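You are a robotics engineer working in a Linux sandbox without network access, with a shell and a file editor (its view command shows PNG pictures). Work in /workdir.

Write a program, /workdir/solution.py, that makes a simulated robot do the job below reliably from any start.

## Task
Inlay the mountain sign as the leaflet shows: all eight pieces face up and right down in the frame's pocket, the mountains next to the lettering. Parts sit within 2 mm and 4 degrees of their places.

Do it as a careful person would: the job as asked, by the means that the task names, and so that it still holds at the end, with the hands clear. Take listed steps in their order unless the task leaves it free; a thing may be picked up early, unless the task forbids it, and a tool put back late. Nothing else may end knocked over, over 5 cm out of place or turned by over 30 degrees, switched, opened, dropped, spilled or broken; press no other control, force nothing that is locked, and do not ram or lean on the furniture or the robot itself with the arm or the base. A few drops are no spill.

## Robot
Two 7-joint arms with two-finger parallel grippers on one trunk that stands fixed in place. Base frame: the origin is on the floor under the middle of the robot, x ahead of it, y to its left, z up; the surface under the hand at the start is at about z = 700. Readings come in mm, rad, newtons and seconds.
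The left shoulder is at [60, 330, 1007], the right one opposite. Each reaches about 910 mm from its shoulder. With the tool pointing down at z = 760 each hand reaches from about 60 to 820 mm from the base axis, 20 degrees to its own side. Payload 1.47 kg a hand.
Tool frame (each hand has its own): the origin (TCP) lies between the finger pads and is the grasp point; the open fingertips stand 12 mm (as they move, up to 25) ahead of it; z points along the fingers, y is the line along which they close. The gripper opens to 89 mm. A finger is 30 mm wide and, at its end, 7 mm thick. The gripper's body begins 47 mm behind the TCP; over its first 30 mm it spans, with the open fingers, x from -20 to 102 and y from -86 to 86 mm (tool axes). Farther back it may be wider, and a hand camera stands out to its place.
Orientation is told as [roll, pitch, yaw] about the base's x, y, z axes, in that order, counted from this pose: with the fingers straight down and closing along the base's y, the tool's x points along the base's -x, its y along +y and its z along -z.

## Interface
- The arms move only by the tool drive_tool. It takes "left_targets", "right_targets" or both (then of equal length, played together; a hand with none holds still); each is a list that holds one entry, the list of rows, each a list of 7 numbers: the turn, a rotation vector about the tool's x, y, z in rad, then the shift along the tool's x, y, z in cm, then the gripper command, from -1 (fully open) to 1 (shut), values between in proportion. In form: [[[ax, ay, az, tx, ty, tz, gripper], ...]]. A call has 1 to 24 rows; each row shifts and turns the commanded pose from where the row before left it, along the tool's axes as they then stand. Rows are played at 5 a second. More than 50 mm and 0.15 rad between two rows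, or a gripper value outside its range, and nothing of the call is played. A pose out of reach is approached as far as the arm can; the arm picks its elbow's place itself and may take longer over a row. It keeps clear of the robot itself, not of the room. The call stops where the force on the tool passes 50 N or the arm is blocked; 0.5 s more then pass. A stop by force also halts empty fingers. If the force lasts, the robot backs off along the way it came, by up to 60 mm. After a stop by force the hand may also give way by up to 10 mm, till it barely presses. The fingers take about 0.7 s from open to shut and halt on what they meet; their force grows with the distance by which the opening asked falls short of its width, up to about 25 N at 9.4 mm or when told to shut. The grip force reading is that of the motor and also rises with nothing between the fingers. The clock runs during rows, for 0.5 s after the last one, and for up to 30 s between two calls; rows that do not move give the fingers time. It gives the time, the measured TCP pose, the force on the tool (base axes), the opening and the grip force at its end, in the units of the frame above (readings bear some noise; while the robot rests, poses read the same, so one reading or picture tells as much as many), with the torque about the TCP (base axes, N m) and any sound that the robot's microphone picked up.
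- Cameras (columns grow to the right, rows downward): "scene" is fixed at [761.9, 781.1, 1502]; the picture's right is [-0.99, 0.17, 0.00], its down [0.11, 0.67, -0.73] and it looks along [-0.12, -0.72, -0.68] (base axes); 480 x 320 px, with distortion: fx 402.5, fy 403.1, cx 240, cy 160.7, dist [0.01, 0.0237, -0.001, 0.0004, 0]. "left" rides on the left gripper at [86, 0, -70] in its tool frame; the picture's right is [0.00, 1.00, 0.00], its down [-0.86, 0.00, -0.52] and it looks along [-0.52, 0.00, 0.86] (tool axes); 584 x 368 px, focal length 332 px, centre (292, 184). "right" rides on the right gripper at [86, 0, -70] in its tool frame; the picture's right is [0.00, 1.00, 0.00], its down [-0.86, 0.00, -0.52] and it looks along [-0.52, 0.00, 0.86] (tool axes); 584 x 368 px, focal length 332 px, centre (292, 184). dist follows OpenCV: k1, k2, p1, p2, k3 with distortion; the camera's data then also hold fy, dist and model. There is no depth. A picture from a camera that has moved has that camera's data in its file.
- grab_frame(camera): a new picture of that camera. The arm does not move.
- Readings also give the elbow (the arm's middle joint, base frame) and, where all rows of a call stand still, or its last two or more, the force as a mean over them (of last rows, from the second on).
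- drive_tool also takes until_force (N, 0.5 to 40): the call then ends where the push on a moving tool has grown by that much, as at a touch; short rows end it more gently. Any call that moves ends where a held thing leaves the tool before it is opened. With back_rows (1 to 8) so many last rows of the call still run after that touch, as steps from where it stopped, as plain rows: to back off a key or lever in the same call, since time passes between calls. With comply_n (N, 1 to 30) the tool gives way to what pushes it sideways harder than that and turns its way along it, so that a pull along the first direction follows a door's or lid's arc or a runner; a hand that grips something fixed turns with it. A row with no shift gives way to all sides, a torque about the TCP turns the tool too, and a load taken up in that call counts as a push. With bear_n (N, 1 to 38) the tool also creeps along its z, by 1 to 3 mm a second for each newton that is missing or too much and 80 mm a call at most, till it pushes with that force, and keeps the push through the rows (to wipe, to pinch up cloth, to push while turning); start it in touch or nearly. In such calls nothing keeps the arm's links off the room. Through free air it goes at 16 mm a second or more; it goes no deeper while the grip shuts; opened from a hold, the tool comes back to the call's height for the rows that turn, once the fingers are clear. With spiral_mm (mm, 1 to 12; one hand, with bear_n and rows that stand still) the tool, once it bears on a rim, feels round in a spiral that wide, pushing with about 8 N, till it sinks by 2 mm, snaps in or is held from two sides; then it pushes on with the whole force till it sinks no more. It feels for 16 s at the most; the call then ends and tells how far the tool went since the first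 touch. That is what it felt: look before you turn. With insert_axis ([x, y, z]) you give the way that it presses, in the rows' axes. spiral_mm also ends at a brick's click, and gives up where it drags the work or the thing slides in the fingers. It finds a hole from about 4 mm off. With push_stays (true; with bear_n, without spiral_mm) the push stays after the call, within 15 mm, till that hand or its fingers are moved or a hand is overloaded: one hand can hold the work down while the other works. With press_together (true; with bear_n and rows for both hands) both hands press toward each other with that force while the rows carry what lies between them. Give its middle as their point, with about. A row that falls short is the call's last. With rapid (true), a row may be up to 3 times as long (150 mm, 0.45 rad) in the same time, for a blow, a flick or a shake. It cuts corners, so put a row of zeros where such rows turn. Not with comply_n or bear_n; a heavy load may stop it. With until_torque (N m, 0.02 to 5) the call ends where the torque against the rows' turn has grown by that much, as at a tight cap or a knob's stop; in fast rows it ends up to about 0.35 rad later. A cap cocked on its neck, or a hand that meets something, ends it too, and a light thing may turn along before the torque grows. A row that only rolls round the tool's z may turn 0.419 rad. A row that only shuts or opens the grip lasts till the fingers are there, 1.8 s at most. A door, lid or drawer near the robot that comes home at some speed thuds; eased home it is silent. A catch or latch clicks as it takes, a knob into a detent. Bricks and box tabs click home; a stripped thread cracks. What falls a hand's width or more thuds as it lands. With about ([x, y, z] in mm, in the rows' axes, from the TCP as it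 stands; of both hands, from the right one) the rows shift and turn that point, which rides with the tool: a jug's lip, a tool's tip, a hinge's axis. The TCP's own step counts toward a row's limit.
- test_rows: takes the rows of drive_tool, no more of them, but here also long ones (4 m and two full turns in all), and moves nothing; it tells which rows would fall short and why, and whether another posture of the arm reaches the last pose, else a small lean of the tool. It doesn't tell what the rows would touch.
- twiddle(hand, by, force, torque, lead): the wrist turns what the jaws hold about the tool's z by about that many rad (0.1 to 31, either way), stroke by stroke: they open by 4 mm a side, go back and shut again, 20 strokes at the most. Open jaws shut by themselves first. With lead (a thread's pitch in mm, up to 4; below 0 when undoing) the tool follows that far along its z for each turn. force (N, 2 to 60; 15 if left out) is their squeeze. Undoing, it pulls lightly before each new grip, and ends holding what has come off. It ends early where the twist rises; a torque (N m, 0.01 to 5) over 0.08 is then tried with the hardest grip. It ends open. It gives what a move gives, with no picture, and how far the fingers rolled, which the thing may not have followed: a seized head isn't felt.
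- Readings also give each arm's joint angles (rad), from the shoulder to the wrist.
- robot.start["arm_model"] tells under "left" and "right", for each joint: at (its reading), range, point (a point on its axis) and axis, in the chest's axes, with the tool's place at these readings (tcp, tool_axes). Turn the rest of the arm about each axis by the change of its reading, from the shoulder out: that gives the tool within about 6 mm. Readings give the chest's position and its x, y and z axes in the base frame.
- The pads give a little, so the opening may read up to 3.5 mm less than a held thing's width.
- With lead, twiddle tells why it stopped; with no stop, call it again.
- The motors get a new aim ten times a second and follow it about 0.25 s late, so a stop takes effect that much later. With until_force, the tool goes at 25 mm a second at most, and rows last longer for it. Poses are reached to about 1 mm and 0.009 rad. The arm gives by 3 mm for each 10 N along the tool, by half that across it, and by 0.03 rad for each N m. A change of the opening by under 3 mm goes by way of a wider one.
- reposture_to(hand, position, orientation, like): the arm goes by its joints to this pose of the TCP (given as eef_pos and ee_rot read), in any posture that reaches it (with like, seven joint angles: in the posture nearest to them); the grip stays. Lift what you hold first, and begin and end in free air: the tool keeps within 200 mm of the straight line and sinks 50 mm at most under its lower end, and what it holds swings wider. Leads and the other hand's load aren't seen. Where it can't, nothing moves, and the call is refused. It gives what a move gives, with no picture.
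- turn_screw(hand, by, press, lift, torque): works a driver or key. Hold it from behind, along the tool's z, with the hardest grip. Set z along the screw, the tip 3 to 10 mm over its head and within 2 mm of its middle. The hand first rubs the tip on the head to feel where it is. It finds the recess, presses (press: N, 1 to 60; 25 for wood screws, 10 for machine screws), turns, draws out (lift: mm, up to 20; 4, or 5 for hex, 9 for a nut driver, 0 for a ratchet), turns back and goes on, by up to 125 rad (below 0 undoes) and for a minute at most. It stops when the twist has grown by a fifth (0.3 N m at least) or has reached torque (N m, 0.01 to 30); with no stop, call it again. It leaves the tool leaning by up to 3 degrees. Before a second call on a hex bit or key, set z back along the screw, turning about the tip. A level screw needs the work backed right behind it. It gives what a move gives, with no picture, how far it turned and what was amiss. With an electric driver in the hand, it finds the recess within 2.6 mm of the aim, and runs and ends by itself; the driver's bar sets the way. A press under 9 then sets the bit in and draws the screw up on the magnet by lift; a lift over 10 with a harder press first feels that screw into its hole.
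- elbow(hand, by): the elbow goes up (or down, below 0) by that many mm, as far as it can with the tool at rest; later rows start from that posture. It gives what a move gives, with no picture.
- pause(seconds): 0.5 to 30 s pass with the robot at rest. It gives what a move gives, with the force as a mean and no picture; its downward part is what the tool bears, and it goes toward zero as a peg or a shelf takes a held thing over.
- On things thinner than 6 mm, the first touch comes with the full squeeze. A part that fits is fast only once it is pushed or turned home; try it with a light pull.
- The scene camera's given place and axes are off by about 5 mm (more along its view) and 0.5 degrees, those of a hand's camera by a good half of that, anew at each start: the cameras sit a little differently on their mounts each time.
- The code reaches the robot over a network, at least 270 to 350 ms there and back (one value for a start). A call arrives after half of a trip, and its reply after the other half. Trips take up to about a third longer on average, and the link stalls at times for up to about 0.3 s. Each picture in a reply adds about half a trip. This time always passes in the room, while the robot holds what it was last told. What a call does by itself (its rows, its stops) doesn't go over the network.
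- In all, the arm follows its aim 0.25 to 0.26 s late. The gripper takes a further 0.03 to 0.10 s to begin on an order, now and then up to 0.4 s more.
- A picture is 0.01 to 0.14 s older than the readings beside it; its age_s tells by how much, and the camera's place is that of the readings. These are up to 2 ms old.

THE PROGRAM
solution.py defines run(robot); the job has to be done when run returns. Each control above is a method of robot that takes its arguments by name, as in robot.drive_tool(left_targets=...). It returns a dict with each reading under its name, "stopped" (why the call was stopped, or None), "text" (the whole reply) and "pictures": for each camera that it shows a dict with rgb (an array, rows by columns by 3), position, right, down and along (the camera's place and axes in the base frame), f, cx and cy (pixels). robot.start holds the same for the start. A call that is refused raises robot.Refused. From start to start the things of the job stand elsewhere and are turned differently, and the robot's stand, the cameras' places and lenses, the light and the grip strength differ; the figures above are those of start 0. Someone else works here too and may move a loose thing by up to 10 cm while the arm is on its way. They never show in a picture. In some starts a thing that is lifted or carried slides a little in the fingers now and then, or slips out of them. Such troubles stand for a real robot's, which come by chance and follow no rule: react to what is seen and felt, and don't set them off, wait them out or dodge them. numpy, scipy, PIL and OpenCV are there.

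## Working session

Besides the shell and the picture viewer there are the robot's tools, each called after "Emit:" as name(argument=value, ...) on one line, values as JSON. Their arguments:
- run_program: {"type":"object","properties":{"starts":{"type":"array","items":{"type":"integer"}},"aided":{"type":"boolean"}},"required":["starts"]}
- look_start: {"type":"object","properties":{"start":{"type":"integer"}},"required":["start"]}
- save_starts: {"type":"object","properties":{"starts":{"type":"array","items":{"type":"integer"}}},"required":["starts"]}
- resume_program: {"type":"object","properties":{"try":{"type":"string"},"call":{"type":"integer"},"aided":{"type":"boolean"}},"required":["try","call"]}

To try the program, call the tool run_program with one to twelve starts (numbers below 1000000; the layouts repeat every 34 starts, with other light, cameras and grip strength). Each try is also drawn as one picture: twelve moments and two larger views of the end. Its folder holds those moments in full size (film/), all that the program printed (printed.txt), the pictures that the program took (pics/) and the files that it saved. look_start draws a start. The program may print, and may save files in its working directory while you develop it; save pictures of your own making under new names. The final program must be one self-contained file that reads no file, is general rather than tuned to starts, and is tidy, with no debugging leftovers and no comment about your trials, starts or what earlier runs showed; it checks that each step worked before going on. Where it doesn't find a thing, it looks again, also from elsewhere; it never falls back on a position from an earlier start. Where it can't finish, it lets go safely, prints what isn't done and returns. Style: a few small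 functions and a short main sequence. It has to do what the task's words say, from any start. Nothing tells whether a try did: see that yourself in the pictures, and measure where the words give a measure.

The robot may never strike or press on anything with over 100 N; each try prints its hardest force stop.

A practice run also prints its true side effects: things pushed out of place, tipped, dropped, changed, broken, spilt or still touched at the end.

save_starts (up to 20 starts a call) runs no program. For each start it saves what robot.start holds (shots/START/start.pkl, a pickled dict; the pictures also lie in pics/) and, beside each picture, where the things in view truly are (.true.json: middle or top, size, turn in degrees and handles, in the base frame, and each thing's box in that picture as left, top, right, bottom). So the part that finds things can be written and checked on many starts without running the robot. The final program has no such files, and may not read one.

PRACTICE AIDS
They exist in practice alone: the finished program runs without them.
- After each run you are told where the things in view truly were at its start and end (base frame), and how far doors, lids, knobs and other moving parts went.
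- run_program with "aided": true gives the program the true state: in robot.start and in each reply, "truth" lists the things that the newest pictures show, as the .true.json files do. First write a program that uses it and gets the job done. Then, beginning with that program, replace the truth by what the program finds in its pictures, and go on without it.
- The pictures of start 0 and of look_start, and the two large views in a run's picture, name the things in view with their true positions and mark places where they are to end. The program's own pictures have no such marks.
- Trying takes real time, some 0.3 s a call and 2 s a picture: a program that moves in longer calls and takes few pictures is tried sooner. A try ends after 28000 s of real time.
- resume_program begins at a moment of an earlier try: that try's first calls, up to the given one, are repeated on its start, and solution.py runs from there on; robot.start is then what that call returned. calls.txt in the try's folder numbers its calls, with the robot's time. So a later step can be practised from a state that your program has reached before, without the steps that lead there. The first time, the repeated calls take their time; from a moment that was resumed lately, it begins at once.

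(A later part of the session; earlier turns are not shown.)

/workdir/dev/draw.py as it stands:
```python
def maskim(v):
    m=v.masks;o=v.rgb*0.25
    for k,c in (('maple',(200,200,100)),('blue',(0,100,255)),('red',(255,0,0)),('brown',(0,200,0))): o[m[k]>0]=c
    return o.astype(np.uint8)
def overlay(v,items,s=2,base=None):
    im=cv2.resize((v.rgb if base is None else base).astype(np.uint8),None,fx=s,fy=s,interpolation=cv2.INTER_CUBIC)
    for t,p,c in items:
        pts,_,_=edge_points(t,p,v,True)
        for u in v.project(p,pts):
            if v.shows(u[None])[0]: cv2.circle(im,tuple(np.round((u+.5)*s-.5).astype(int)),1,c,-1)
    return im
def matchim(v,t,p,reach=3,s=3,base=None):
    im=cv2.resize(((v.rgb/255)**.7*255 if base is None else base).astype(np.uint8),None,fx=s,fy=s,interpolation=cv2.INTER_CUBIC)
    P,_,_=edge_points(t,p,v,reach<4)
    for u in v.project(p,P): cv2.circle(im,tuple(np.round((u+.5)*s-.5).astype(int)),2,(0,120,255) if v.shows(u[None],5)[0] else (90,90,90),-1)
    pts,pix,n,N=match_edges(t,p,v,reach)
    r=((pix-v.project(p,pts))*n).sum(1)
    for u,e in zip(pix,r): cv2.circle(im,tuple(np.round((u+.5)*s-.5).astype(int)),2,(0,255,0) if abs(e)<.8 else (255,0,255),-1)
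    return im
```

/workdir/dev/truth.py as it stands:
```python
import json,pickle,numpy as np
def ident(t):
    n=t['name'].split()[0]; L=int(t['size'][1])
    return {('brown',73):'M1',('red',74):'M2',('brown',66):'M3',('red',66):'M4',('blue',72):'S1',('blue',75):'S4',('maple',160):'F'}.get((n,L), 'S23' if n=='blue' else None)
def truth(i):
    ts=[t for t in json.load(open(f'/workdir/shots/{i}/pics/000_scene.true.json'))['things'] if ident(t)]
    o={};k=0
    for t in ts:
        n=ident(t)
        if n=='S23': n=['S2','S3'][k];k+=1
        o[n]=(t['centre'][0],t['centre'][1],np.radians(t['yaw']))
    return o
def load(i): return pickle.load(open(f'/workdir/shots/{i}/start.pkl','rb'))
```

```bash
cd /workdir; cat src/e_job.py
```

```text
# ---------------------------------------------------------------- looking round

def way_to(bench, arm, pose):
    load = apply(inverse(arm.load.grasp), arm.load.shell) if arm.load else None
    return route(bench, arm, arm.pose, arm.roll, pose, arm.span, load)


def travel(bench, arm, pose):
    """Go to a pose, feeling the way if it is tight."""
    path, tight = way_to(bench, arm, pose)
    if path is None:
        raise Trouble(f"no way for the {arm.side} arm")
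    tight = tight or bench.crowding(arm, pose, arm.span) > CRAMPED
    arm.follow(path, **{"until_force": 1.5 * TOUCH} if tight else {})
    arm.raise_elbow()


def try_travel(bench, arm, pose):
    """Go to a pose if there is a clear way and the robot says that it gets through."""
    path, tight = way_to(bench, arm, pose)
    if tight or not arm.can_follow([path]):
        return False
    arm.follow(path)
    arm.raise_elbow()
    return True


def rise(bench, arm):
    if arm.pose[2, 3] < HIGH - 10:
        travel(bench, arm, raised(arm, arm.pose, HIGH))


def parking(arm):
    """A pose just ahead of the shoulder, out of the other arm's way."""
    place = shift(arm.shoulder[0] + 250, arm.shoulder[1] * 1.05, HIGH + 10)
    poses = [place @ tool(azimuth) for azimuth in around(36)]
    return min(filter(arm.reaches, poses), key=lambda p: abs(arm.posture(p)[1] - arm.roll))


def untwist(bench, arm):
    """If an empty arm is turning over, take it up, and by its joints to its usual posture."""
    if not arm.twisted:
        return
    log("UNTWIST", arm.side, arm.read("joint angles"), arm.slump)
    top = raised(arm, arm.pose, HIGH)
    arm.drive(way_to(bench, arm, top)[0] or glide(arm.pose, top))
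    if arm.pose[2, 3] < HIGH - 40:      # a joint is at its end; nearer the shoulder it comes free
        arm.feel(parking(arm), 2 * TOUCH, step=20.0)
    if arm.pose[2, 3] < HIGH - 40:
        raise Trouble(f"the {arm.side} arm does not come up")
    arm.unwind(parking(arm))


def park(bench, arm):
    untwist(bench, arm)
    if apart(arm.pose, parking(arm))[0] > 30:
        if not bench.surveyed:
            rise(bench, arm)
        travel(bench, arm, parking(arm))


def use(bench, arm):
    if bench.active is not arm:
        park(bench, next(other for other in bench.arms if other is not arm))
        bench.active = arm
    arm.raise_elbow()
    untwist(bench, arm)
    if not bench.surveyed:
        rise(bench, arm)


def look_in_depth(bench, arm, pose):
    untwist(bench, arm)
    return [arm.look() for step in sidesteps(arm, pose) if try_travel(bench, arm, step)]


def look_at(bench, arm, target, distance, unlike=(), **wishes):
    """A view of a point from the first new viewpoint that the arm gets to, in a list."""
    untwist(bench, arm)
    poses = (pose for pose in viewpoints(bench, arm, target, distance, **wishes)
             if all(apart(pose @ arm.mount, view.camera)[0] > 70 for view in unlike))
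    if any(try_travel(bench, arm, pose) for pose in itertools.islice(poses, 0, 30, 2)):
        return [arm.look()]
    return []


def nearest_arm(bench, point):
    return min(bench.arms, key=lambda arm: np.linalg.norm(point - arm.shoulder))


def find_frame(bench, views):
    """Look for the frame in these views, then from high over the rest of the table."""
    sweep = iter([(550, 150), (550, -150), (550, 400), (700, 0), (400, 0), (550, -400)])
    spread, last = (FLAT, [bench.frame.pose]) if bench.surveyed else (LEVEL, [])
    while True:
        found = [sighting for view in views
                 for sighting in sightings(bench.frame, [view], bench.level, spread, last)]
        score, pose = max(found, key=lambda s: s[0], default=(0, None))
        log("frame", [round(s[0], 2) for s in found], pose)
        if score > 0.65 - 0.01 * len(bench.inlaid):
            bench.frame.pose = pose
            return bench.refresh()
        spot = next(sweep, None)
        if spot is None:
            raise Trouble("the frame is not in sight")
        target = np.array([*spot, TABLE])
        use(bench, nearest_arm(bench, target))
        bench.active.gap = OPEN
        views = look_at(bench, bench.active, target, 480, lowest=HIGH - 10)


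def circle(bench, arm, target, distance):
    """Up to three near views of a point from different sides."""
    views, side = [], np.sign(arm.roll)
    for roll, lean, share in ((0.9, -0.2, 1.0), (1.8, 0.15, 1.0), (2.5, -0.3, 1.1)):
        views += look_at(bench, arm, target, distance * share, views, roll=side * roll, lean=lean)
    return views


def touch(bench, arm, point, above):
    """Feel down onto a point with the shut fingertips. Returns how much higher they stop."""
    untwist(bench, arm)
    pose = touching(bench, arm, point)
    arm.gap = SHUT
    travel(bench, arm, shift(z=above) @ pose)
    arm.feel(shift(z=-9) @ pose, TOUCH, step=2.0)
    log("touched", arm.pose[2, 3] - pose[2, 3], arm.read("wrist_force"), arm.reading["stopped"])
    return arm.pose[2, 3] - pose[2, 3]


def calibrate(bench, arm, views=()):
    """Find how the camera sits on the hand, from near views of the frame and a touch on it."""
    frame, reaches = bench.frame, (16, 8, 4, 3, 2, 2)
    arm.gap = SHUT
    near = circle(bench, arm, apply(frame.pose, np.array([0, 0, RIM])), 240)
    if len(near) < 2:
        raise Trouble(f"the {arm.side} hand gets no good look at the frame")
    views = [view.behind(bench.inlaid) for view in [*views, *near]]
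    spread = FLAT if bench.surveyed else LEVEL
    pose, support = fit(frame, frame.pose, views, spread, reaches, mount=True)
    log("mount", support, pose)
    if support < 0.6:
        arm.mount = arm.given_mount
        raise Trouble("the frame does not look the same from all sides")
    frame.pose = pose
    bench.refresh()
    if not bench.surveyed:
        height = touch(bench, arm, apply(pose, np.array([0, -64, RIM])), 20)
        arm.move(overhead(arm, arm.pose))
        if abs(height) > 5:
            raise Trouble("the frame does not feel as high as it looks")
        frame.pose, _ = fit(frame, shift(z=height) @ pose, views, FLAT, reaches, mount=True)
    log("calibrated", arm.side, inverse(arm.given_mount) @ arm.mount, frame.pose)
    arm.calibrated = True
    return near


def ready(bench, arm):
    use(bench, arm)
    if not arm.calibrated:
        calibrate(bench, arm)


def find_pieces(bench, views, seen=()):
    """Give each other loose piece that lies flat in view the best sighting that is left for it."""
    seen = list(seen)
    found = [(score, piece, pose) for piece in bench.pieces if piece not in seen + bench.inlaid
             for score, pose in sightings(piece, views, bench.level, FLAT)]
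    for score, piece, pose in sorted(found, key=lambda f: -f[0]):
        taken = any(apart(pose, other.pose)[0] < 25 for other in seen + bench.inlaid)
        moved = piece.pose is not None and not alike(pose, piece.pose, 15, 0.3)
        if score > (0.84 if moved else 0.72) and piece not in seen and not taken:
            log("found", piece.name, score, pose)
            bench.ground += [pose[:2, 3]] * (piece.pose is None)
            piece.pose = pose
            seen.append(piece)
    bench.explain([bench.frame, *seen])


def note_obstacles(bench, scans, clouds):
    """Keep the stereo points that stand over the table in groups and show in other views too."""
    views, rows = [scan[0] for scan in scans], []
    for view, cloud in zip(views, clouds):
        points = apply(view.camera, cloud)
        points = points[(points[:, 2] > bench.level + 10) & (points[:, 2] < HIGH - 35)]
        rows.append(np.c_[points, witnessed(points, [v for v in views if v is not view])])
    rows = np.concatenate(rows)
    rows = rows[np.unique(np.round(rows[:, :3] / 4), axis=0, return_index=True)[1]]
    points, tree = rows[:, :3], cKDTree(rows[:, :3])
    sums = [(len(near), *rows[near, 3:].sum(0)) for near in tree.query_ball_point(points, 20)]
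    company, shown, confirmed = np.reshape(sums, (-1, 3)).T
    lonely = tree.query_ball_point(points, 100, return_length=True) < 60
    adrift = lonely & (points[:, 2] > TABLE + 120)
    bench.others = points[(company >= 12) & (confirmed >= 0.75 * shown) & ~adrift]
    bench.explain([bench.frame])


def survey(bench):
    """Find the frame, the pieces and whatever else stands near them."""
    find_frame(bench, [arm.look() for arm in bench.arms])
    arm = nearest_arm(bench, bench.frame.pose[:3, 3])
    arm.gap = OPEN
    use(bench, arm)
    scans = [look_in_depth(bench, arm, pose) for pose in stations(bench, arm.look())]
    scans = [scan for scan in scans if len(scan) == 3]
    if len(scans) < 4:
        raise Trouble("too few viewpoints")
    views = [scan[0] for scan in scans]
    arm.white = table_white(np.concatenate([view.rgb for view in views]))
    clouds = [stereo(scan[0], scan[1:]) for scan in scans]
    find_frame(bench, views)
    note_obstacles(bench, scans, clouds)
    near = calibrate(bench, arm, views)
    note_obstacles(bench, scans, clouds)
    bench.ground.append(bench.frame.pose[:2, 3])
    find_pieces(bench, views + near)
    bench.surveyed = True


def overview(bench, distance):
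    """Find the frame again and note slots that have become empty. Returns the view, in a list."""
    bench.refresh()
    use(bench, bench.active)
    bench.active.gap = OPEN
    views = look_at(bench, bench.active, bench.frame.pose[:3, 3], distance)
    find_frame(bench, views)
    for view, piece in itertools.product(views, bench.inlaid):
        if sample(view.masks["maple"], view.project(piece.pose, piece.face)).mean() > 0.5:
            log("EMPTY", piece.name)
            piece.pose, piece.inlaid, piece.pressed = None, False, False
    bench.refresh()
    return views


def search(bench, piece, spot):
    """Look closely round a spot. Returns whether the piece lies there."""
    target = np.r_[spot[:2], bench.level + RIM]
    arms = [arm for arm in (bench.active, *bench.arms) if list(viewpoints(bench, arm, target, 280))]
    if not arms:
        return False
    ready(bench, arms[0])
    arms[0].gap = OPEN
    views = circle(bench, arms[0], target, 280)
    if not views:
        return False
    guesses = [pose for _, pose in sightings(piece, views, bench.level, FLAT)[:2]]
    guesses += [bench.frame.pose @ piece.slot] * (not piece.pressed)
    bench.refresh(without=piece)
    merit, support, pose = locate(piece, [view.among(bench.relief) for view in views],
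                                  spot[:2], bench.level, guesses)
    log("located", piece.name, merit, support, pose, None if pose is None else inverse(bench.frame.pose @ piece.slot) @ pose)
    found = bool(merit > 1.65 and support > 0.55)
    if found:
        piece.pose = pose
    find_pieces(bench, views, [piece] * found)
    return found


def seek(bench, piece):
    """Find the frame again, then a piece: where it was last, and else all round the frame."""
    overview(bench, 380)
    spots = [apply(bench.frame.pose, 210 * np.array([np.cos(angle), np.sin(angle), 0]))
             for angle in around(6) - np.pi / 2]
    spots.insert(0, bench.frame.pose[:3, 3])
    for spot in spots if piece.pose is None else [piece.pose[:3, 3], *spots]:
        last = piece.pose
        if search(bench, piece, spot):
            return
        if piece.pose is not last and search(bench, piece, piece.pose[:3, 3]):
            return                      # it was glimpsed elsewhere, and a close look bears that out
    raise Trouble(f"the {piece.name} is not in sight")
```

```bash
cd /workdir; cat dev/t46.py; cat dev/off.py; cat build.sh; cat dev/logpatch.py | head -80
```

```text
exec(open('/workdir/dev/off.py').read())
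b,V,d=dbg('046_start29')
ims=[]
F=shift(690,-88.7,699.2)@turn(z=np.radians(-144.9))
sel=[v for v in V if v.n<75][3::3][:7]
for v in sel:
    v.arm.mount=v.arm.given_mount
    print(v.n,v.arm.side,v.arm.white,[round(s[0],2) for s in sightings(b.frame,[v],700.0,LEVEL)],end=' ')
    p,s=fit(b.frame,F,[v],LEVEL,(6,3,2)); print('support',round(s,2),'like',round(likeness(b.frame,p,v),2),'painted',painted(b.frame,p,v))
    im=v.rgb.copy(); m=v.masks['maple']>0; im[m]=im[m]*0.6+np.array([0,100,0]); cv2.putText(im,str(v.n),(5,20),0,.6,(255,255,0)); ims.append(im.astype(np.uint8))
save('x.png',cv2.resize(montage(ims,2),None,fx=.8,fy=.8))
import sys,time,pickle,json,glob; sys.path.insert(0,'/workdir/dev')
from truth import *
exec(''.join(open(f).read() for f in sorted(glob.glob('/workdir/src/[a-f]_*.py'))))
exec(open('/workdir/dev/draw.py').read())
np.set_printoptions(precision=2,suppress=True,linewidth=200)
def log(*a): print(*a)
class R:
    def __init__(s,i): s.start=load(i)
def dbg(run,start=None):
    d=pickle.load(open(f'/workdir/runs/{run}/dbg.pkl','rb'))
    i=int(run.split('start')[-1])
    b=Bench(R(i%34 if i%34<24 else 0))
    V=[]
    for v in d['views']:
        a=b.arms[v['side']=='right']; a.given_mount=v['given']; a.mount=v['mount']; a.white=v['white']
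    for v in d['views']:
        a=b.arms[v['side']=='right']
        a.reading=dict(a.reading); a.reading[a.side+'_finger_gap']=v.get('gap',0)
        a.reading[a.side+'_eef_pos']=v.get('pos',(camera_pose(v['pic'])@inverse(v['given']))[:3,3])
        V.append(View(a,dict(v['pic'],rgb=cv2.imdecode(v['jpg'],1)))); V[-1].n=v['n']
    for t,p in zip([b.frame,*b.pieces],d['poses']): t.pose=p
    b.others=d.get('others',np.zeros((0,3))); b.ground=d['ground']; b.refresh()
    return b,V,d
def montage(ims,cols=2):
    ims=list(ims)
    while len(ims)%cols: ims.append(np.zeros_like(ims[0]))
    return np.vstack([np.hstack(ims[k:k+cols]) for k in range(0,len(ims),cols)])
def save(name,im): cv2.imwrite('/workdir/dev/'+name,np.ascontiguousarray(im[...,::-1]))
def topmap(b,extra=()):
    s=1.4; im=np.full((1120,1120,3),255,np.uint8)
    def px(p): return (int((400-p[1])*s),int((1100-p[0])*s))
    for g in range(-400,1200,100):
        cv2.line(im,px((g,-500)),px((g,500)),(230,230,230)); cv2.line(im,px((0,g)),px((1200,g)),(230,230,230))
        cv2.putText(im,str(g),px((g,395)),0,.4,(0,0,0)); cv2.putText(im,str(g),px((310,g)),0,.4,(0,0,0))
    P=b.points[np.argsort(b.points[:,2])]
    for p in P:
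        c=cv2.applyColorMap(np.uint8([[np.clip(np.sqrt(max(0,p[2]-700)/280)*255,0,255)]]),cv2.COLORMAP_JET)[0,0][::-1]
        cv2.circle(im,px(p),1,tuple(map(int,c)),-1)
    for t in [b.frame,*b.pieces]:
        if t.pose is not None: cv2.polylines(im,[np.array([px(p) for p in apply(t.pose,at_height(t.outline,0))])],True,(0,0,0))
    for poly,c in extra: cv2.polylines(im,[np.array([px(p) for p in poly])],True,c)
    return im
def scatter(P,xr,yr,s=2.5,C=None,polys=()):
    im=np.full((int((yr[1]-yr[0])*s),int((xr[1]-xr[0])*s),3),255,np.uint8)
    px=lambda p:(int((p[0]-xr[0])*s),int((yr[1]-p[1])*s))
    for g in range(-2000,2000,20):
        c=(200,200,200) if g%100==0 else (238,238,238)
        cv2.line(im,px((g,yr[0])),px((g,yr[1])),c); cv2.line(im,px((xr[0],g)),px((xr[1],g)),c)
        if g%100==0: cv2.putText(im,str(g),px((g,yr[0]+2)),0,.4,(0,0,0)); cv2.putText(im,str(g),px((xr[0],g)),0,.4,(0,0,0))
    for k,p in enumerate(P): cv2.circle(im,px(p),1,(0,0,200) if C is None else tuple(map(int,C[k])),-1)
    for poly,c in polys: cv2.polylines(im,[np.array([px(p) for p in poly])],True,c)
    return im
#!/bin/sh
cd /workdir; cat src/[a-f]_*.py dev/logpatch.py > solution.py; python3 -m pyflakes solution.py 2>/dev/null; python3 -c "import ast;ast.parse(open('/workdir/solution.py').read())"
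import pickle as _pk, builtins as _bi
_LOG=[]
def _out(*a): _LOG.append(' '.join(map(str,a)))
def print(*a): _out(*a); _bi.print(*a)
np.set_printoptions(precision=2,suppress=True,linewidth=200)
def _fmt(x):
    if isinstance(x,str): return x[:70]
    if isinstance(x,np.ndarray) and x.shape==(4,4):
        r=rotvec(x)
        if abs(x[2,2])>.5 and x[2,2]>0: return f"<{x[0,3]:.1f} {x[1,3]:.1f} {x[2,3]:.1f} yaw {np.degrees(heading(x)):.1f} tilt {np.degrees(x[2,0]):.1f},{np.degrees(x[2,1]):.1f}>"
        return f"<{x[0,3]:.1f} {x[1,3]:.1f} {x[2,3]:.1f} az {np.degrees(np.arctan2(-x[1,0],-x[0,0])):.1f} z {x[0,2]:.2f},{x[1,2]:.2f}>"
    if isinstance(x,(float,np.floating)): return f"{x:.2f}"
    if isinstance(x,(list,tuple)): return '['+' '.join(map(_fmt,x))+']'
    return str(x)
_S={'n':0,'clock':0,'views':[]}
def log(*a): _out(f"[{_S['n']} {_S['clock']:.0f}s]",*map(_fmt,a))
class _Proxy:
    def __init__(s,r): s._r=r; s.start=r.start; s.Refused=r.Refused
    def __getattr__(s,k):
        f=getattr(s._r,k)
        def g(**kw):
            _S['n']+=1; r=f(**kw); _S['clock']=r.get('clock',_S['clock'])
            if k=='test_rows' and 'short' in r['text']: _out('  test:',r['text'][:300])
            if r.get('stopped') and 'as much as was asked' not in r['stopped']: _out('  STOP',r['stopped'][:200])
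            return r
        return g
_look=Arm.look
def _look2(self):
    pic=self.robot.grab_frame(camera=self.side)["pictures"][self.side]
    _S['views'].append(dict(n=_S['n'],side=self.side,pic={k:v for k,v in pic.items() if k!='rgb'},jpg=cv2.imencode('.png',pic['rgb'])[1],given=self.given_mount,mount=self.mount,white=self.white,gap=self.read("finger_gap"),pos=self.read("eef_pos"),rot=self.read("ee_rot")))
    return View(self,pic)
Arm.look=_look2
_follow=Arm.follow
def _follow2(self,poses,**o):
    if o: log('TIGHT')
    try: _follow(self,poses,**o)
    finally:
        if len(poses)>6:
            s,r,_,_=self.posture(self.pose)
            log('  at',self.side,self.pose,f'stretch {s:.0f} roll {r:.2f}/{self.roll:.2f} q',np.round(self.read('joint angles'),1))
Arm.follow=_follow2
_track=track
def track(thing,pose,view,*a,**k):
    r=None
    try:
        r=_track(thing,pose,view,*a,**k); return r
    finally: _S.setdefault('tracks',[]).append((len(_S['views'])-1,thing.name,pose,r))
_watch=watch
def watch(arm):
    piece=arm.load; g=piece.grasp; ok=False
    try:
        v=_watch(arm); ok=True; return v
    finally: _S.setdefault('tracks',[]).append((len(_S['views'])-1,piece.name,arm.pose@inverse(g),piece.pose if ok else None))
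_run=run
_Bench=Bench
class Bench(_Bench):
    def __init__(s,r): _Bench.__init__(s,r); _S['bench']=s
def run(robot):
    try: _run(_Proxy(robot))
    finally:
        b=_S.get('bench'); open('log.txt','w').write('\n'.join(_LOG)+'\n')
        _pk.dump(dict(views=_S['views'],others=b.others,tracks=_S.get('tracks'),poses=[t.pose for t in [b.frame,*b.pieces]],ground=b.ground),open('dbg.pkl','wb'))
```

```bash
cd /workdir; cat src/a_model.py src/c_arm.py
```

```text
"""Inlay the mountain sign: four mountains, then four sky pieces, left to right.

Lengths are in mm, angles in rad, poses are 4 x 4 matrices. A thing's own axes are those
of the finished sign: x along the lettering, y toward the sky, z up from its underside.
"""
import copy
import itertools

import cv2
import numpy as np
from scipy.ndimage import gaussian_filter1d, map_coordinates
from scipy.spatial import cKDTree
from scipy.spatial.transform import Rotation

TABLE = 700.0
RIM, FLOOR = 21.0, 13.0             # heights of the frame's face and of its pocket's floor
POCKET = (-80.3, -43.3, 80.3, 62.3)
RIDGE = (32, 74, 46, 66, 30)        # the skyline over the pocket's lower edge, strip by strip
STRIP, PICTURE, KERF, BEVEL = 40.0, 105.0, 0.15, 0.8


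class Trouble(Exception):
    """A step did not work out."""


# ---------------------------------------------------------------- poses and shapes

def shift(x=0.0, y=0.0, z=0.0):
    pose = np.eye(4)
    pose[:3, 3] = x, y, z
    return pose


def turn(x=0.0, y=0.0, z=0.0):
    pose = np.eye(4)
    pose[:3, :3] = cv2.Rodrigues(np.array([x, y, z], float))[0]
    return pose


def twist(six):
    return shift(*six[:3]) @ turn(*six[3:])


def inverse(pose):
    return np.linalg.inv(pose)


def apply(pose, points):
    return points @ pose[:3, :3].T + pose[:3, 3]


def apply_each(poses, points):
    return points @ poses[:, :3, :3].transpose(0, 2, 1) + poses[:, None, :3, 3]


def rotvec(pose):
    return Rotation.from_matrix(pose[:3, :3]).as_rotvec()


def unit(v):
    return v / (np.linalg.norm(v, axis=-1, keepdims=True) + 1e-12)


def around(count):
    """So many angles, spread evenly over a full turn."""
    return np.arange(count) * 2 * np.pi / count


def heading(pose):
    return np.arctan2(pose[1, 0], pose[0, 0])


def slant(pose):
    """Angle between a thing's z axis and the vertical."""
    return np.arccos(np.clip(pose[2, 2], -1, 1))


def apart(a, b):
    """Distance and angle between two poses."""
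    between = inverse(a) @ b
    return np.linalg.norm(between[:3, 3]), np.linalg.norm(rotvec(between))


def alike(a, b, distance, angle):
    return bool(np.less(apart(a, b), (distance, angle)).all())


def rectangle(x0, y0, x1, y1):
    return np.array([(x0, y0), (x1, y0), (x1, y1), (x0, y1)], float)


def at_height(outline, z):
    return np.c_[outline, np.full(len(outline), z)]


def sides(outline):
    """Start, end and outward normal of each side of a counter-clockwise outline."""
    ends = np.roll(outline, -1, axis=0)
    return list(zip(outline, ends, unit((ends - outline)[:, ::-1] * [1, -1])))


def inset(outline, by):
    normals = np.array([n for _, _, n in sides(outline)])
    before = np.roll(normals, 1, axis=0)
    return outline - by * (normals + before) / (1 + (normals * before).sum(1))[:, None]


def tipped(thing, angle):
    """The turns that tip a thing over each of its sides by an angle."""
    return [turn(-angle * y, angle * x) for _, _, (x, y) in sides(thing.outline)]


class Thing:
    """An upright prism of one colour, with the pose at which it was last seen."""

    def __init__(self, name, colour, outline, height, rounding):
        self.name, self.colour, self.outline, self.height = name, colour, outline, height
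        self.rounding = rounding
        self.corners = np.r_[at_height(outline, 0), at_height(outline, height)]
        self.pose = None
        self.edges = []                     # start, end and the normals of the two faces
        core, up = sides(inset(outline, rounding)), np.array([0, 0, 1.0])
        for (a, b, n), (_, _, before) in zip(core, core[-1:] + core[:-1]):
            low, high = at_height([a, b], rounding), at_height([a, b], height - rounding)
            n, before = np.r_[n, 0], np.r_[before, 0]
            self.edges += [(*high, up, n), (*low, -up, n), (low[0], high[0], before, n)]
        self.lips = []                      # the sharp edges round a pocket
        self.peak = None                    # the corner under a snow cap
        xs, ys = (np.arange(lo + 2, hi, 4.0) for lo, hi in zip(outline.min(0), outline.max(0)))
        grid = np.array([p for p in itertools.product(xs, ys)
                         if all((p - a) @ n < 0 for a, _, n in sides(outline))])
        rim = np.concatenate([np.linspace(a, b, int(np.linalg.norm(b - a) / 3))
                              for a, b, _ in sides(outline)])
        self.face = at_height(grid, height)
        self.skin = np.concatenate([self.face] + [at_height(rim, z)
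                                                  for z in np.arange(height, 0, -7)])

    def snowy(self, points):
        if self.peak is None:
            return np.zeros(len(points), bool)
        return (np.linalg.norm(points - self.peak, axis=1) < 20) & (points[:, 2] > self.height - 1)


class Frame(Thing):
    def __init__(self):
        super().__init__("frame", "maple", rectangle(-98, -80, 98, 80), RIM, rounding=2.0)
        up = np.array([0, 0, 1.0])
        self.lips = [(*at_height([a, b], RIM), up, -np.r_[n, 0])
                     for a, b, n in sides(rectangle(*POCKET))]
        sunken = ((self.skin[:, :2] > POCKET[:2]) & (self.skin[:, :2] < POCKET[2:])).all(axis=1)
        self.skin[sunken, 2] = FLOOR


class Piece(Thing):
    def __init__(self, strip, sky):
        left, right = RIDGE[strip:strip + 2]
        if sky:
            shape = [(0, left), (STRIP, right), (STRIP, PICTURE), (0, PICTURE)]
        else:
            shape = [(0, 0), (STRIP, 0), (STRIP, right), (0, left)]
        shape = inset(np.array(shape, float), KERF) + [strip * STRIP - 80, -43]
        moments = cv2.moments(shape.astype(np.float32))
        middle = np.array([moments["m10"], moments["m01"]]) / moments["m00"]
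        colour = "blue" if sky else ("brown", "red")[strip % 2]
        name = f"{colour} {'sky' if sky else 'mountain'} piece {strip + 1}"
        super().__init__(name, colour, shape - middle, 18.0 if sky else 24.0, BEVEL)
        self.strip, self.sky = strip, sky
        self.slot = shift(*middle, FLOOR)   # its place in the frame
        if not sky:
            self.peak = np.r_[max(self.outline, key=lambda p: p[1]), self.height]
        self.shell = np.r_[self.skin, self.face * [1, 1, 0]][::2]
        self.grasp = None                   # the tool's pose in its axes while it is held
        self.pressed = self.inlaid = False


# ---------------------------------------------------------------- the arms

UPPER_ARM, FOREARM, FOREARM_KINK, WRIST_OFFSET, TOOL_LENGTH = 297.7, 351.2, 0.222, 76.0, 246.6
EASY_STRETCH, WORK_STRETCH, FULL_STRETCH = 630.0, 635.0, 642.0      # from shoulder to wrist
ROLL_LIMIT = 2.75
OPEN, SHUT = 89.0, 0.0
YAW_STEP = np.radians(0.5)          # the arm takes its aim in such steps, and in whole mm
TOUCH = 4.0                         # newtons
HIGH = 1030.0                       # the hands pass over everything at this height


def tool(azimuth, lean=0.0):
    """Fingers down, the camera looking along the azimuth, the tips swung that way by lean."""
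    return turn(z=azimuth) @ turn(y=-lean) @ np.diag([-1.0, 1, -1, 1])


def fingertip(gap):
    """How far the fingertips stand ahead of the TCP: they move on arcs."""
    return np.sqrt(55 ** 2 - (gap / 2 - 9) ** 2) - 29.3


def hand_boxes(gap):
    """Boxes round the hand and its finger at y > 0, as lower and upper corners in tool axes."""
    tip, inner = fingertip(gap), gap / 2
    return np.array([[(-15, inner, tip - 17), (15, inner + 7.5, tip)],
                     [(-16, inner, tip - 45), (16, inner + 14, tip - 17)],
                     [(-20, 0, tip - 110), (20, inner + 38, tip - 45)],
                     [(20, -20, -115), (103, 20, -47)],
                     [(-42, -55, -150), (42, 55, -77)],
                     [(-48, -48, -290), (48, 48, -150)]])


def box_distance(boxes, points):
    """Distances to the nearest box. The last two, the gripper's body and the wrist, are round."""
    radii = np.r_[np.zeros(len(boxes) - 2), 25, 48][:, None]
    beyond = np.maximum(boxes[:, None, 0] - points, points - boxes[:, None, 1])
    flat = beyond[..., :2] + radii[..., None]
    across = np.linalg.norm(np.maximum(flat, 0), axis=2) + np.minimum(flat.max(2), 0) - radii
    outside = np.hypot(np.maximum(across, 0), np.maximum(beyond[..., 2], 0))
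    return (outside + np.minimum(np.maximum(across, beyond[..., 2]), 0)).min(0)


def glide(start, end, laps=0, step=40.0):
    """Poses on a straight line, eased in and out, with so many extra turns about the tool."""
    axis = np.cross(start[:3, 2], end[:3, 2])
    swing = unit(axis) * np.arctan2(np.linalg.norm(axis), start[:3, 2] @ end[:3, 2])
    spin = heading(inverse(turn(*swing) @ start) @ end) + 2 * np.pi * laps
    way = end[:3, 3] - start[:3, 3]
    rows = max(np.linalg.norm(way) / step, np.hypot(spin, np.linalg.norm(swing)) / 0.14)
    shares = np.ones(max(1, int(np.ceil(rows))))
    shares = np.r_[0.5, shares, 0.5] if rows > 1 else shares
    poses = []
    for share in np.cumsum(shares) / shares.sum():
        pose = turn(*swing * share) @ start @ turn(z=spin * share)
        pose[:3, 3] = start[:3, 3] + way * share
        poses.append(pose)
    return poses


class Arm:
    def __init__(self, robot, side):
        self.robot, self.side = robot, side
        self.reading = robot.start
        self.gap = OPEN                     # the opening last asked for
        self.shoulder = (np.array(robot.start["chest position"])
                         + robot.start["arm_model"][side]["point"][0])
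        picture = robot.start["pictures"][side]
        self.white = table_white(picture["rgb"])
        self.given_mount = inverse(self.pose) @ camera_pose(picture)
        self.mount = self.given_mount       # refined by calibrate()
        self.calibrated = False
        self.load = None                    # the piece in the fingers

    def read(self, name):
        return self.reading[f"{self.side}_{name}"]

    @property
    def pose(self):
        pose = shift(*self.read("eef_pos"))
        pose[:3, :3] = Rotation.from_euler("xyz", self.read("ee_rot")).as_matrix()
        return pose @ tool(0)

    @property
    def roll(self):
        """The last joint's angle about the tool's z."""
        return self.read("joint angles")[6] * (1 if self.side == "right" else -1)

    @property
    def slump(self):
        """How far the arm's posture is from the planned one, told by the last joint."""
        return abs(self.roll - self.posture(self.pose)[1])

    @property
    def twisted(self):
        """Whether the shoulder or the wrist is turning over."""
        angles = self.read("joint angles")
        return abs(angles[2]) > 1.2 or angles[5] < 0.15 or self.slump > 0.6

    @property
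    def holding(self):
        return self.gap == SHUT and self.read("finger_gap") > 10

    @property
    def span(self):
        """The opening that the fingers have on the next move."""
        return self.read("finger_gap") if self.load else self.gap

    @property
    def lowest(self):
        """The height of the fingertips' lowest corner."""
        tip = fingertip(self.read("finger_gap"))
        return apply(self.pose, np.array([(-15, 0, tip), (15, 0, tip)]))[:, 2].min()

    def posture(self, pose):
        """Stretch from shoulder to wrist, last joint's angle, wrist and forearm, elbow up."""
        x, _, z, tcp = pose[:3].T
        flange = tcp - TOOL_LENGTH * z
        forearm = unit(flange - self.shoulder)
        for _ in range(3):
            outward = unit(forearm - (forearm @ z) * z)
            wrist = flange - WRIST_OFFSET * outward
            stretch = np.linalg.norm(wrist - self.shoulder)
            line = (wrist - self.shoulder) / stretch
            cosine = (stretch ** 2 + FOREARM ** 2 - UPPER_ARM ** 2) / (2 * stretch * FOREARM)
            bend = np.arccos(min(cosine, 1)) + FOREARM_KINK
            forearm = line * np.cos(bend) - unit([0, 0, 1] - line * line[2]) * np.sin(bend)
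        return stretch, np.arctan2(-outward @ pose[:3, 1], outward @ x), wrist, forearm

    def reaches(self, pose, limit=EASY_STRETCH):
        stretch, roll, _, forearm = self.posture(pose)
        parts = apply(pose, np.array([(0, 0, 0), (100, 0, -80), (0, 0, -TOOL_LENGTH)]))
        return (260 < stretch < limit and abs(roll) < ROLL_LIMIT and forearm @ pose[:3, 2] < 0.93
                and parts[:, 0].min() > self.shoulder[0] + 140)

    def works_at(self, pose):
        """Whether the arm reaches a pose well enough for fine work, and can rise from there."""
        return self.reaches(pose, WORK_STRETCH) and self.reaches(shift(z=40) @ pose, FULL_STRETCH)

    def line(self, start, roll, end, step=40.0):
        """A glide that turns the way the last joint allows, and that joint's angle at its end."""
        rolls = np.unwrap([roll] + [self.posture(p)[1] for p in [start] + glide(start, end)])
        final = self.posture(end)[1]
        return glide(start, end, round((final - rolls[-1]) / (2 * np.pi)), step), final

    def rows(self, poses):
        grip = 1 - 2 * self.gap / OPEN
        steps = [inverse(a) @ b for a, b in zip([self.pose] + poses, poses)]
        return [[*map(float, rotvec(s)), *map(float, s[:3, 3] / 10), float(grip)] for s in steps]

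    def can_follow(self, legs):
        """Ask the robot whether it gets through these paths, one after the other."""
        shares = np.linspace(0, 1, 24 // len(legs) + 1)[1:]
        poses = [leg[k] for leg in legs
                 for k in np.unique((shares * len(leg) - 1).clip(0).astype(int))]
        reply = self.robot.test_rows(**{f"{self.side}_targets": [self.rows(poses)]})
        return "short" not in reply["text"]

    def drive(self, poses, rest=0, **options):
        """Go through the poses. Returns why the robot stopped early, or None."""
        rows = self.rows(poses + poses[-1:] * rest)
        for first in range(0, len(rows), 24):
            targets = {f"{self.side}_targets": [rows[first:first + 24]]}
            self.reading = self.robot.drive_tool(**targets, **options)
            lost = "left the tool" in (self.reading["stopped"] or "") or not self.holding
            if self.load and lost:
                self.load.pose = self.pose @ inverse(self.load.grasp)
                self.load.pose[2, 3] = TABLE
                name, self.load = self.load.name, None
                raise Trouble(f"the {name} slipped out of the fingers")
            if self.reading["stopped"]:
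                break
        return self.reading["stopped"]

    def follow(self, poses, **options):
        """Go through free air."""
        start = self.pose
        stopped = self.drive(poses, rest=2, **options)
        if stopped and options:
            passed = np.argmin([np.dot(apart(self.pose, pose), (1, 200)) for pose in poses])
            self.drive(glide(self.pose, ([start, start] + poses)[passed]))
        if stopped or not alike(self.pose, poses[-1], 10, 0.08):
            raise Trouble(stopped or f"the {self.side} arm fell short")

    def raise_elbow(self):
        if self.slump > 0.2:
            self.reading = self.robot.elbow(hand=self.side, by=200)

    def unwind(self, pose):
        """Go by the joints to a pose with the fingers down just ahead of the shoulder."""
        roll = self.posture(pose)[1] * (1 if self.side == "right" else -1)
        self.reading = self.robot.reposture_to(
            hand=self.side, position=pose[:3, 3].tolist(),
            orientation=[0, 0, float(heading(pose @ tool(0)))],
            like=[0, -0.8, 0, 2.5, 0, 1.5, float(roll)])

    def move(self, pose, step=15.0):
        self.follow(glide(self.pose, pose, step=step))

    def feel(self, pose, force, step=4.0):
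        """Go slowly toward a pose and stop at a touch. Returns whether something stopped it."""
        return bool(self.drive(glide(self.pose, pose, step=step), until_force=force))

    def settle(self, pose):
        """Bring what is under the fingertips as near as the arm's whole steps allow."""
        below = np.array([0, 0, 35.0])
        for _ in range(3):
            now = self.pose
            yaw = YAW_STEP * np.round(0.85 * heading(pose @ inverse(now)) / YAW_STEP)
            now[:3, :3] = turn(z=yaw)[:3, :3] @ now[:3, :3]
            step = np.round((apply(pose, below) - apply(now, below)) * [0.85, 0.85, 0.75])
            if not (yaw or step.any()):
                break
            self.drive([shift(*step) @ now])

    def grip(self, gap):
        self.gap, self.load = gap, None
        self.drive([self.pose], rest=1)

    def close_on(self, width):
        """Grip something so wide, hard only once it is felt. Returns whether it is held."""
        for gap in (width - 2, width - 6):
            self.grip(gap)
            log("  gentle", self.read("finger_gap") - gap, self.read("grip_force"))
            if self.read("wrist_force")[2] > 1.5 * TOUCH:
                break                       # a fingertip stands on something
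            if self.read("finger_gap") > gap + 1:
                self.grip(SHUT)
                return -5 < self.read("finger_gap") - width < 3
        return False

    def look(self):
        return View(self, self.robot.grab_frame(camera=self.side)["pictures"][self.side])
```

```bash
cd /workdir; cat src/f_work.py
```

```text
# ---------------------------------------------------------------- handling the pieces

# Offsets from each piece's slot along the frame's x and y: where it comes down beside its
# neighbours, and where it enters the pocket after easing them aside.
WAYS_IN = {False: [((1.5, 1.5), (1.2, 1.2)), ((8.0, 1.5), (-0.5, 1.5)),
                   ((8.0, 1.5), (-0.7, 1.5)), ((8.0, 1.5), (-1.0, 1.5))],
           True: [((-5.0, 4.0), (0.9, -0.7)), ((4.0, 7.0), (0.3, -1.1)),
                  ((3.5, 7.0), (0.0, -1.1)), ((5.0, 3.5), (-0.6, -0.6))]}
SNUG = (-0.5, -0.6)                                     # where a mountain is let go
HELD = np.array([1, 1, 0.2, 0.01, 0.003, 0.003])        # spreads of a piece that sits fast
SLID = np.array([10, 1, 6, 0.01, 0.3, 0.01])            # and of one that slides, in tool axes


def track(thing, pose, view, spread):
    """The pose of a thing that is where it is expected, or nearly so."""
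    fits = [fit(thing, pose, [view], spread, (4, 3, 2), within=1.3)]
    if fits[0][1] < 0.8:
        fits.append(fit(thing, pose, [view], spread, (24, 12, 6, 4, 3, 2), within=1.3))
    found, support = max(fits, key=lambda f: f[1] + 0.08 * (f is fits[0]))
    log("  track", thing.name, [f[1] for f in fits], inverse(pose) @ found)
    if support < (0.45 if apart(fits[0][0], fits[-1][0])[0] < 0.5 else 0.6):
        raise Trouble(f"the {thing.name} is not where it was")
    return found


def watch(arm):
    """See how the piece sits in the fingers. Returns the view."""
    view, piece = arm.look(), arm.load
    expected = view.hand @ inverse(piece.grasp)
    pose, support = fit(piece, expected, [view], HELD, (4, 3, 2))
    log("  watch", piece.name, support, inverse(expected) @ pose)
    if support < 0.75:
        slid, other = fit(piece, expected, [view], SLID, (24, 12, 6, 4, 3, 2), axes=piece.grasp)
        moved = np.abs(view.project(slid, piece.corners) - view.project(pose, piece.corners)).max()
        log("  slid?", other, moved, inverse(expected) @ slid)
        if other > support + 0.15 and (moved > 4 or support < 0.5):
            pose, support = slid, other
    if support < 0.35:
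        raise Trouble(f"the {piece.name} sits badly in the fingers")
    piece.pose, piece.grasp = pose, inverse(pose) @ view.hand
    return view


def feasible(bench, piece, plan):
    """Whether there is a clear way through a plan, and the robot says that it gets through."""
    arm, take = plan.arm, piece.pose @ plan.grasp
    leave = (bench.frame.pose @ piece.slot if plan.goal is None else plan.goal) @ plan.grasp
    arrive = overhead(arm, leave) if plan.goal is None else lifted(leave)
    come, tight = route(bench, arm, arm.pose, arm.roll, hover(take), plan.gap)
    if not tight:
        carry, tight = route(bench, arm, lifted(take), arm.posture(take)[1], arrive, plan.width,
                             apply(inverse(plan.grasp), piece.shell))
    return not tight and arm.can_follow([come, [take], [lifted(take), *carry], [leave]])


def choose_plan(bench, piece):
    bench.refresh(without=piece)
    for plan in itertools.chain(direct_plans(bench, piece)[:6], fetch_plans(bench, piece)):
        bench.refresh()
        ready(bench, plan.arm)
        bench.refresh(without=piece)
        log("PLAN", piece.name, plan.arm.side, plan.cost, plan.width, plan.gap, plan.grasp, plan.goal)
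        if feasible(bench, piece, plan):
            return plan
    return None


def pick(bench, piece, plan):
    def aim():
        if slant(piece.pose) < 0.01:
            view = arm.look().behind([], bench.tall).among(bench.relief)
            piece.pose = track(piece, piece.pose, view, FLAT)
        return piece.pose @ plan.grasp

    arm = plan.arm
    arm.gap = plan.gap
    bench.failed.append(piece.pose @ plan.grasp)        # until the piece is held
    travel(bench, arm, hover(piece.pose @ plan.grasp))
    pose = aim()
    if arm.feel(pose, TOUCH) and arm.feel(pose, TOUCH):
        log("met", inverse(pose) @ arm.pose, arm.read("wrist_force"))
        arm.move(hover(pose))
        raise Trouble(f"the fingers met something beside the {piece.name}")
    pose = aim()                        # shutting on a piece that has moved would fling it away
    arm.settle(pose)
    held = arm.close_on(plan.width)
    plan.origin, piece.grasp = piece.pose, inverse(piece.pose) @ arm.pose
    log("gripped", arm.read("finger_gap"), plan.width, inverse(plan.grasp) @ piece.grasp, arm.read("wrist_force"))
    if not held or arm.pose[2, 3] > pose[2, 3] + 1.5:
        arm.grip(plan.gap)
        arm.move(hover(pose))
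        raise Trouble(f"the fingers missed the {piece.name}")
    bench.failed.pop()
    arm.load, piece.pressed = piece, False
    clear = shift(z=10 if piece.pose[2, 3] > bench.level + 5 else 2) @ pose
    arm.follow(glide(arm.pose, clear, step=12) + glide(clear, lifted(clear), step=12))
    watch(arm)


def lay(bench, plan, place):
    """Set the held piece down on the table and let go of it."""
    arm, piece = plan.arm, plan.arm.load
    pose = place @ piece.grasp
    travel(bench, arm, lifted(pose))
    if not arm.feel(shift(z=6) @ pose, TOUCH):
        arm.feel(shift(z=-4) @ pose, TOUCH, step=1.0)
    log("laid", inverse(place) @ arm.pose @ inverse(piece.grasp))
    if arm.pose[2, 3] > pose[2, 3] + 12:
        arm.move(hover(pose))
        bench.others = np.r_[bench.others, apply(place, piece.face[::5] * [1, 1, 0.6])]
        raise Trouble(f"something lies where the {piece.name} was to be laid")
    piece.pose = place
    arm.grip(plan.gap)
    arm.move(hover(arm.pose))


def put_aside(bench, plan):
    """Lay the held piece down wherever there is room."""
    piece = plan.arm.load
    bench.refresh(without=piece)
    places = (resting_place(bench, piece, plan, attitude)
              for group in attitudes(piece, plan.origin) for attitude in group)
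    lay(bench, plan, next((place for place in places if place is not None), plan.origin))


def insert(bench, arm):
    """Start the held piece into its slot and let go of it there."""
    def hand(offset, height):
        """The hand's pose with the piece's underside so high over the frame's face."""
        return bench.frame.pose @ shift(*offset, RIM - FLOOR + height) @ piece.slot @ piece.grasp

    def look():
        """Check the grip, and the frame's place unless something hides its edges."""
        view = watch(arm).behind([piece, *bench.inlaid], bench.tall)
        if len(edge_points(bench.frame, bench.frame.pose, view, True)[0]) >= 12:
            bench.frame.pose = track(bench.frame, bench.frame.pose, view, SETTLED)
        bench.refresh(without=piece)

    def where():
        return inverse(hand((0, 0), 0) @ inverse(piece.grasp)) @ arm.pose @ inverse(piece.grasp), arm.lowest - face, arm.read("wrist_force"), bool(arm.reading["stopped"])

    piece = arm.load
    # The fingertips come down as far as the left neighbour's face, if there is one.
    face = bench.level + FLOOR + piece.height - (0 if piece.strip else PINCH - 2)
    beside, first = np.array(WAYS_IN[piece.sky][piece.strip])
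    x, y = 1.2 * unit(first - beside)
    travel(bench, arm, overhead(arm, hand(beside, FLOOR - RIM)))
    for aim in first + [(0, 0), (x, y), (x - y, y + x), (x + y, y - x)]:
        look()
        arm.move(hand(beside, 20))
        arm.settle(hand(beside, 20))
        if arm.feel(shift(z=-17) @ arm.pose, TOUCH, step=3.0):
            beside = 1.7 * beside
        else:
            look()
            arm.feel(hand(aim, 2), 2 * TOUCH, step=1.5)
            arm.settle(hand(aim, 2))
            log("aimed", *where())
            arm.feel(shift(z=face - 1.5 - arm.lowest) @ arm.pose, 1.5 * TOUCH, step=1.0)
        log("entered", *where())
        if arm.lowest < face + 0.7 or arm.pose[2, 3] < hand(aim, -2)[2, 3]:
            step = (0, 0) if piece.sky else hand(SNUG, 0)[:2, 3] - arm.pose[:2, 3]
            ease = 1 if arm.read("wrist_force")[2] > 3 else 0
            arm.feel(shift(*step, ease) @ arm.pose, TOUCH, step=1.0)
            log("rested", *where())
            piece.pose = bench.frame.pose @ piece.slot
            arm.grip(WIDTH + 7)
            return arm.move(shift(z=14) @ arm.pose)
        arm.move(shift(z=hand(aim, 22)[2, 3] - arm.pose[2, 3]) @ arm.pose)
    raise Trouble(f"the {piece.name} does not go into its slot")


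def drag(arm, step):
    """Slide what lies under the fingertips along, bearing lightly on it."""
    arm.drive(glide(arm.pose, shift(*step) @ arm.pose, step=2.0), rest=3, bear_n=TOUCH)


def press(bench, arm, piece):
    """Push a piece home with the shut fingertips, and feel that it is right down."""
    spot, slot = np.array([0, 4 * piece.sky, piece.height]), bench.frame.pose @ piece.slot
    bench.refresh(without=piece)
    start, home = apply(piece.pose, spot), apply(slot, spot)
    height = touch(bench, arm, start, 16) + start[2] - home[2]
    off = np.linalg.norm((home - start)[:2])
    slide = height > -1.5 and off > (1 if height > 1.5 else 2.5)
    if slide:
        drag(arm, (home - start)[:2] * (1 + 1 / off))
        log("slid", height, arm.lowest - home[2], arm.read("wrist_force"))
    piece.pressed, piece.inlaid = True, abs(height) < 1.5 and not slide
    arm.move(overhead(arm, arm.pose))
    if not piece.inlaid:
        raise Trouble(f"the {piece.name} is not seen to be right home")


def nudge(bench, piece):
    """Drag a piece that the fingers cannot get round to where there is more room."""
    arm = nearest_arm(bench, piece.pose[:3, 3])
    ready(bench, arm)
    bench.refresh(without=piece)
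    body, step = apply(piece.pose, piece.shell), way_out(bench, piece)
    middle = body.mean(0) + np.r_[6 * unit(step), 0]
    middle[2] = body[np.hypot(*(body - middle)[:, :2].T) < 12, 2].max()
    log("nudge", piece.name, step)
    if abs(touch(bench, arm, middle, 16)) < 8:
        drag(arm, step)
        piece.pose = shift(*step) @ piece.pose
    arm.move(overhead(arm, arm.pose))
    seek(bench, piece)


def draw_frame(bench, plan):
    """Take the frame by its rim, slide it to the plan's goal, and see where it has come to."""
    arm, frame = plan.arm, bench.frame
    bench.slides += 1
    bench.refresh()
    ready(bench, arm)
    arm.gap, pose = plan.gap, frame.pose @ plan.grasp
    log("DRAW", plan.goal, frame.pose, arm.side, plan.cost, plan.gap, plan.grasp)
    bench.failed.append(pose)           # until the rim is held
    travel(bench, arm, hover(pose))
    if not arm.feel(pose, TOUCH):
        arm.settle(pose)
        if arm.close_on(plan.width):
            bench.failed.pop()
            start = arm.pose
            arm.feel(shift(*(plan.goal - frame.pose)[:2, 3]) @ start, 3 * TOUCH, step=3.0)
            log("drawn", arm.pose, arm.read("wrist_force"), arm.reading["stopped"])
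            frame.pose = shift(*(arm.pose - start)[:2, 3]) @ frame.pose
        arm.grip(plan.gap)
    arm.move(hover(arm.pose))
    overview(bench, 300)


def advance(bench, piece):
    """Inlay a piece, or first bring it to a place from where that can be done."""
    distance, angle = apart(piece.pose, bench.frame.pose @ piece.slot)
    if distance < (2.5 if piece.pressed else 9) and angle < 0.3:
        return press(bench, bench.active, piece)
    plan = frame_plan(bench) if bench.slides < 4 else None
    if plan is not None:
        return draw_frame(bench, plan)
    bench.plan = plan = choose_plan(bench, piece)
    if plan is None:
        return nudge(bench, piece)
    pick(bench, piece, plan)
    if plan.goal is None:
        insert(bench, plan.arm)
        press(bench, plan.arm, piece)
    else:
        lay(bench, plan, plan.goal)
        if slant(plan.goal) > 0.05:
            seek(bench, piece)


def inspect(bench):
    """Look at the sign, and take back the tick from each piece that does not show in its slot."""
    views = overview(bench, 300)
    for piece in bench.inlaid:
        bench.refresh(without=piece)
        for view in views:
            pose, support = fit(piece, piece.pose, [view.among(bench.relief)], FLAT, (4, 3, 2),
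                                within=1.3)
            colour = sample(view.masks[piece.colour], view.project(pose, piece.face)).mean()
            log("inspect", piece.name, support, colour, inverse(piece.pose) @ pose)
            piece.inlaid = support > 0.4 and colour > 0.6 and apart(pose, piece.pose)[0] < 4
        piece.pressed = False


def free_hand(bench):
    """Draw the working hand back, and lay down what it holds."""
    for arm in bench.arms:
        if arm.pose[2, 3] < bench.level + 90:
            arm.feel(raised(arm, arm.pose @ shift(z=-20), arm.pose[2, 3] + 30), 3 * TOUCH)
        if arm.load:
            put_aside(bench, bench.plan)


def recover(bench):
    free_hand(bench)
    if bench.due:
        seek(bench, bench.due)


def persist(robot, step, remedy, tries):
    """Call step until it returns without trouble, with the remedy in between.

    A picture that shows too little to compute with counts as trouble too.
    """
    for attempt in range(tries):
        try:
            if attempt:
                remedy()
            return step()
        except (Trouble, robot.Refused, ValueError, cv2.error) as trouble:
            print(f"Looking again: {trouble}.")
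    raise Trouble("too many tries")


def inlay(bench):
    """Inlay the piece that is due, if there is one."""
    piece = bench.due
    for _ in range(6):
        if piece is None or piece is not bench.due:
            return
        if piece.pose is None:
            raise Trouble(f"the {piece.name} has to be found first")
        advance(bench, piece)
    raise Trouble(f"the {piece.name} cannot be brought to a handy place")


def inlay_all(robot, bench):
    for _ in 2 * bench.pieces:
        persist(robot, lambda: inlay(bench), lambda: recover(bench), 10)


def withdraw(bench):
    free_hand(bench)
    bench.refresh()
    if bench.active:
        park(bench, bench.active)


def run(robot):
    bench = Bench(robot)
    try:
        persist(robot, lambda: survey(bench), lambda: free_hand(bench), 3)
        inlay_all(robot, bench)
        persist(robot, lambda: inspect(bench), lambda: free_hand(bench), 3)
        inlay_all(robot, bench)
    except Trouble as trouble:
        print(f"Giving up: {trouble}.")
    try:
        persist(robot, lambda: withdraw(bench), lambda: None, 3)
    except Trouble:
        print("Not done: the hand could not be drawn back.")
    for piece in bench.pieces:
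        if not piece.inlaid:
            print(f"Not done: the {piece.name} is not inlaid.")
```

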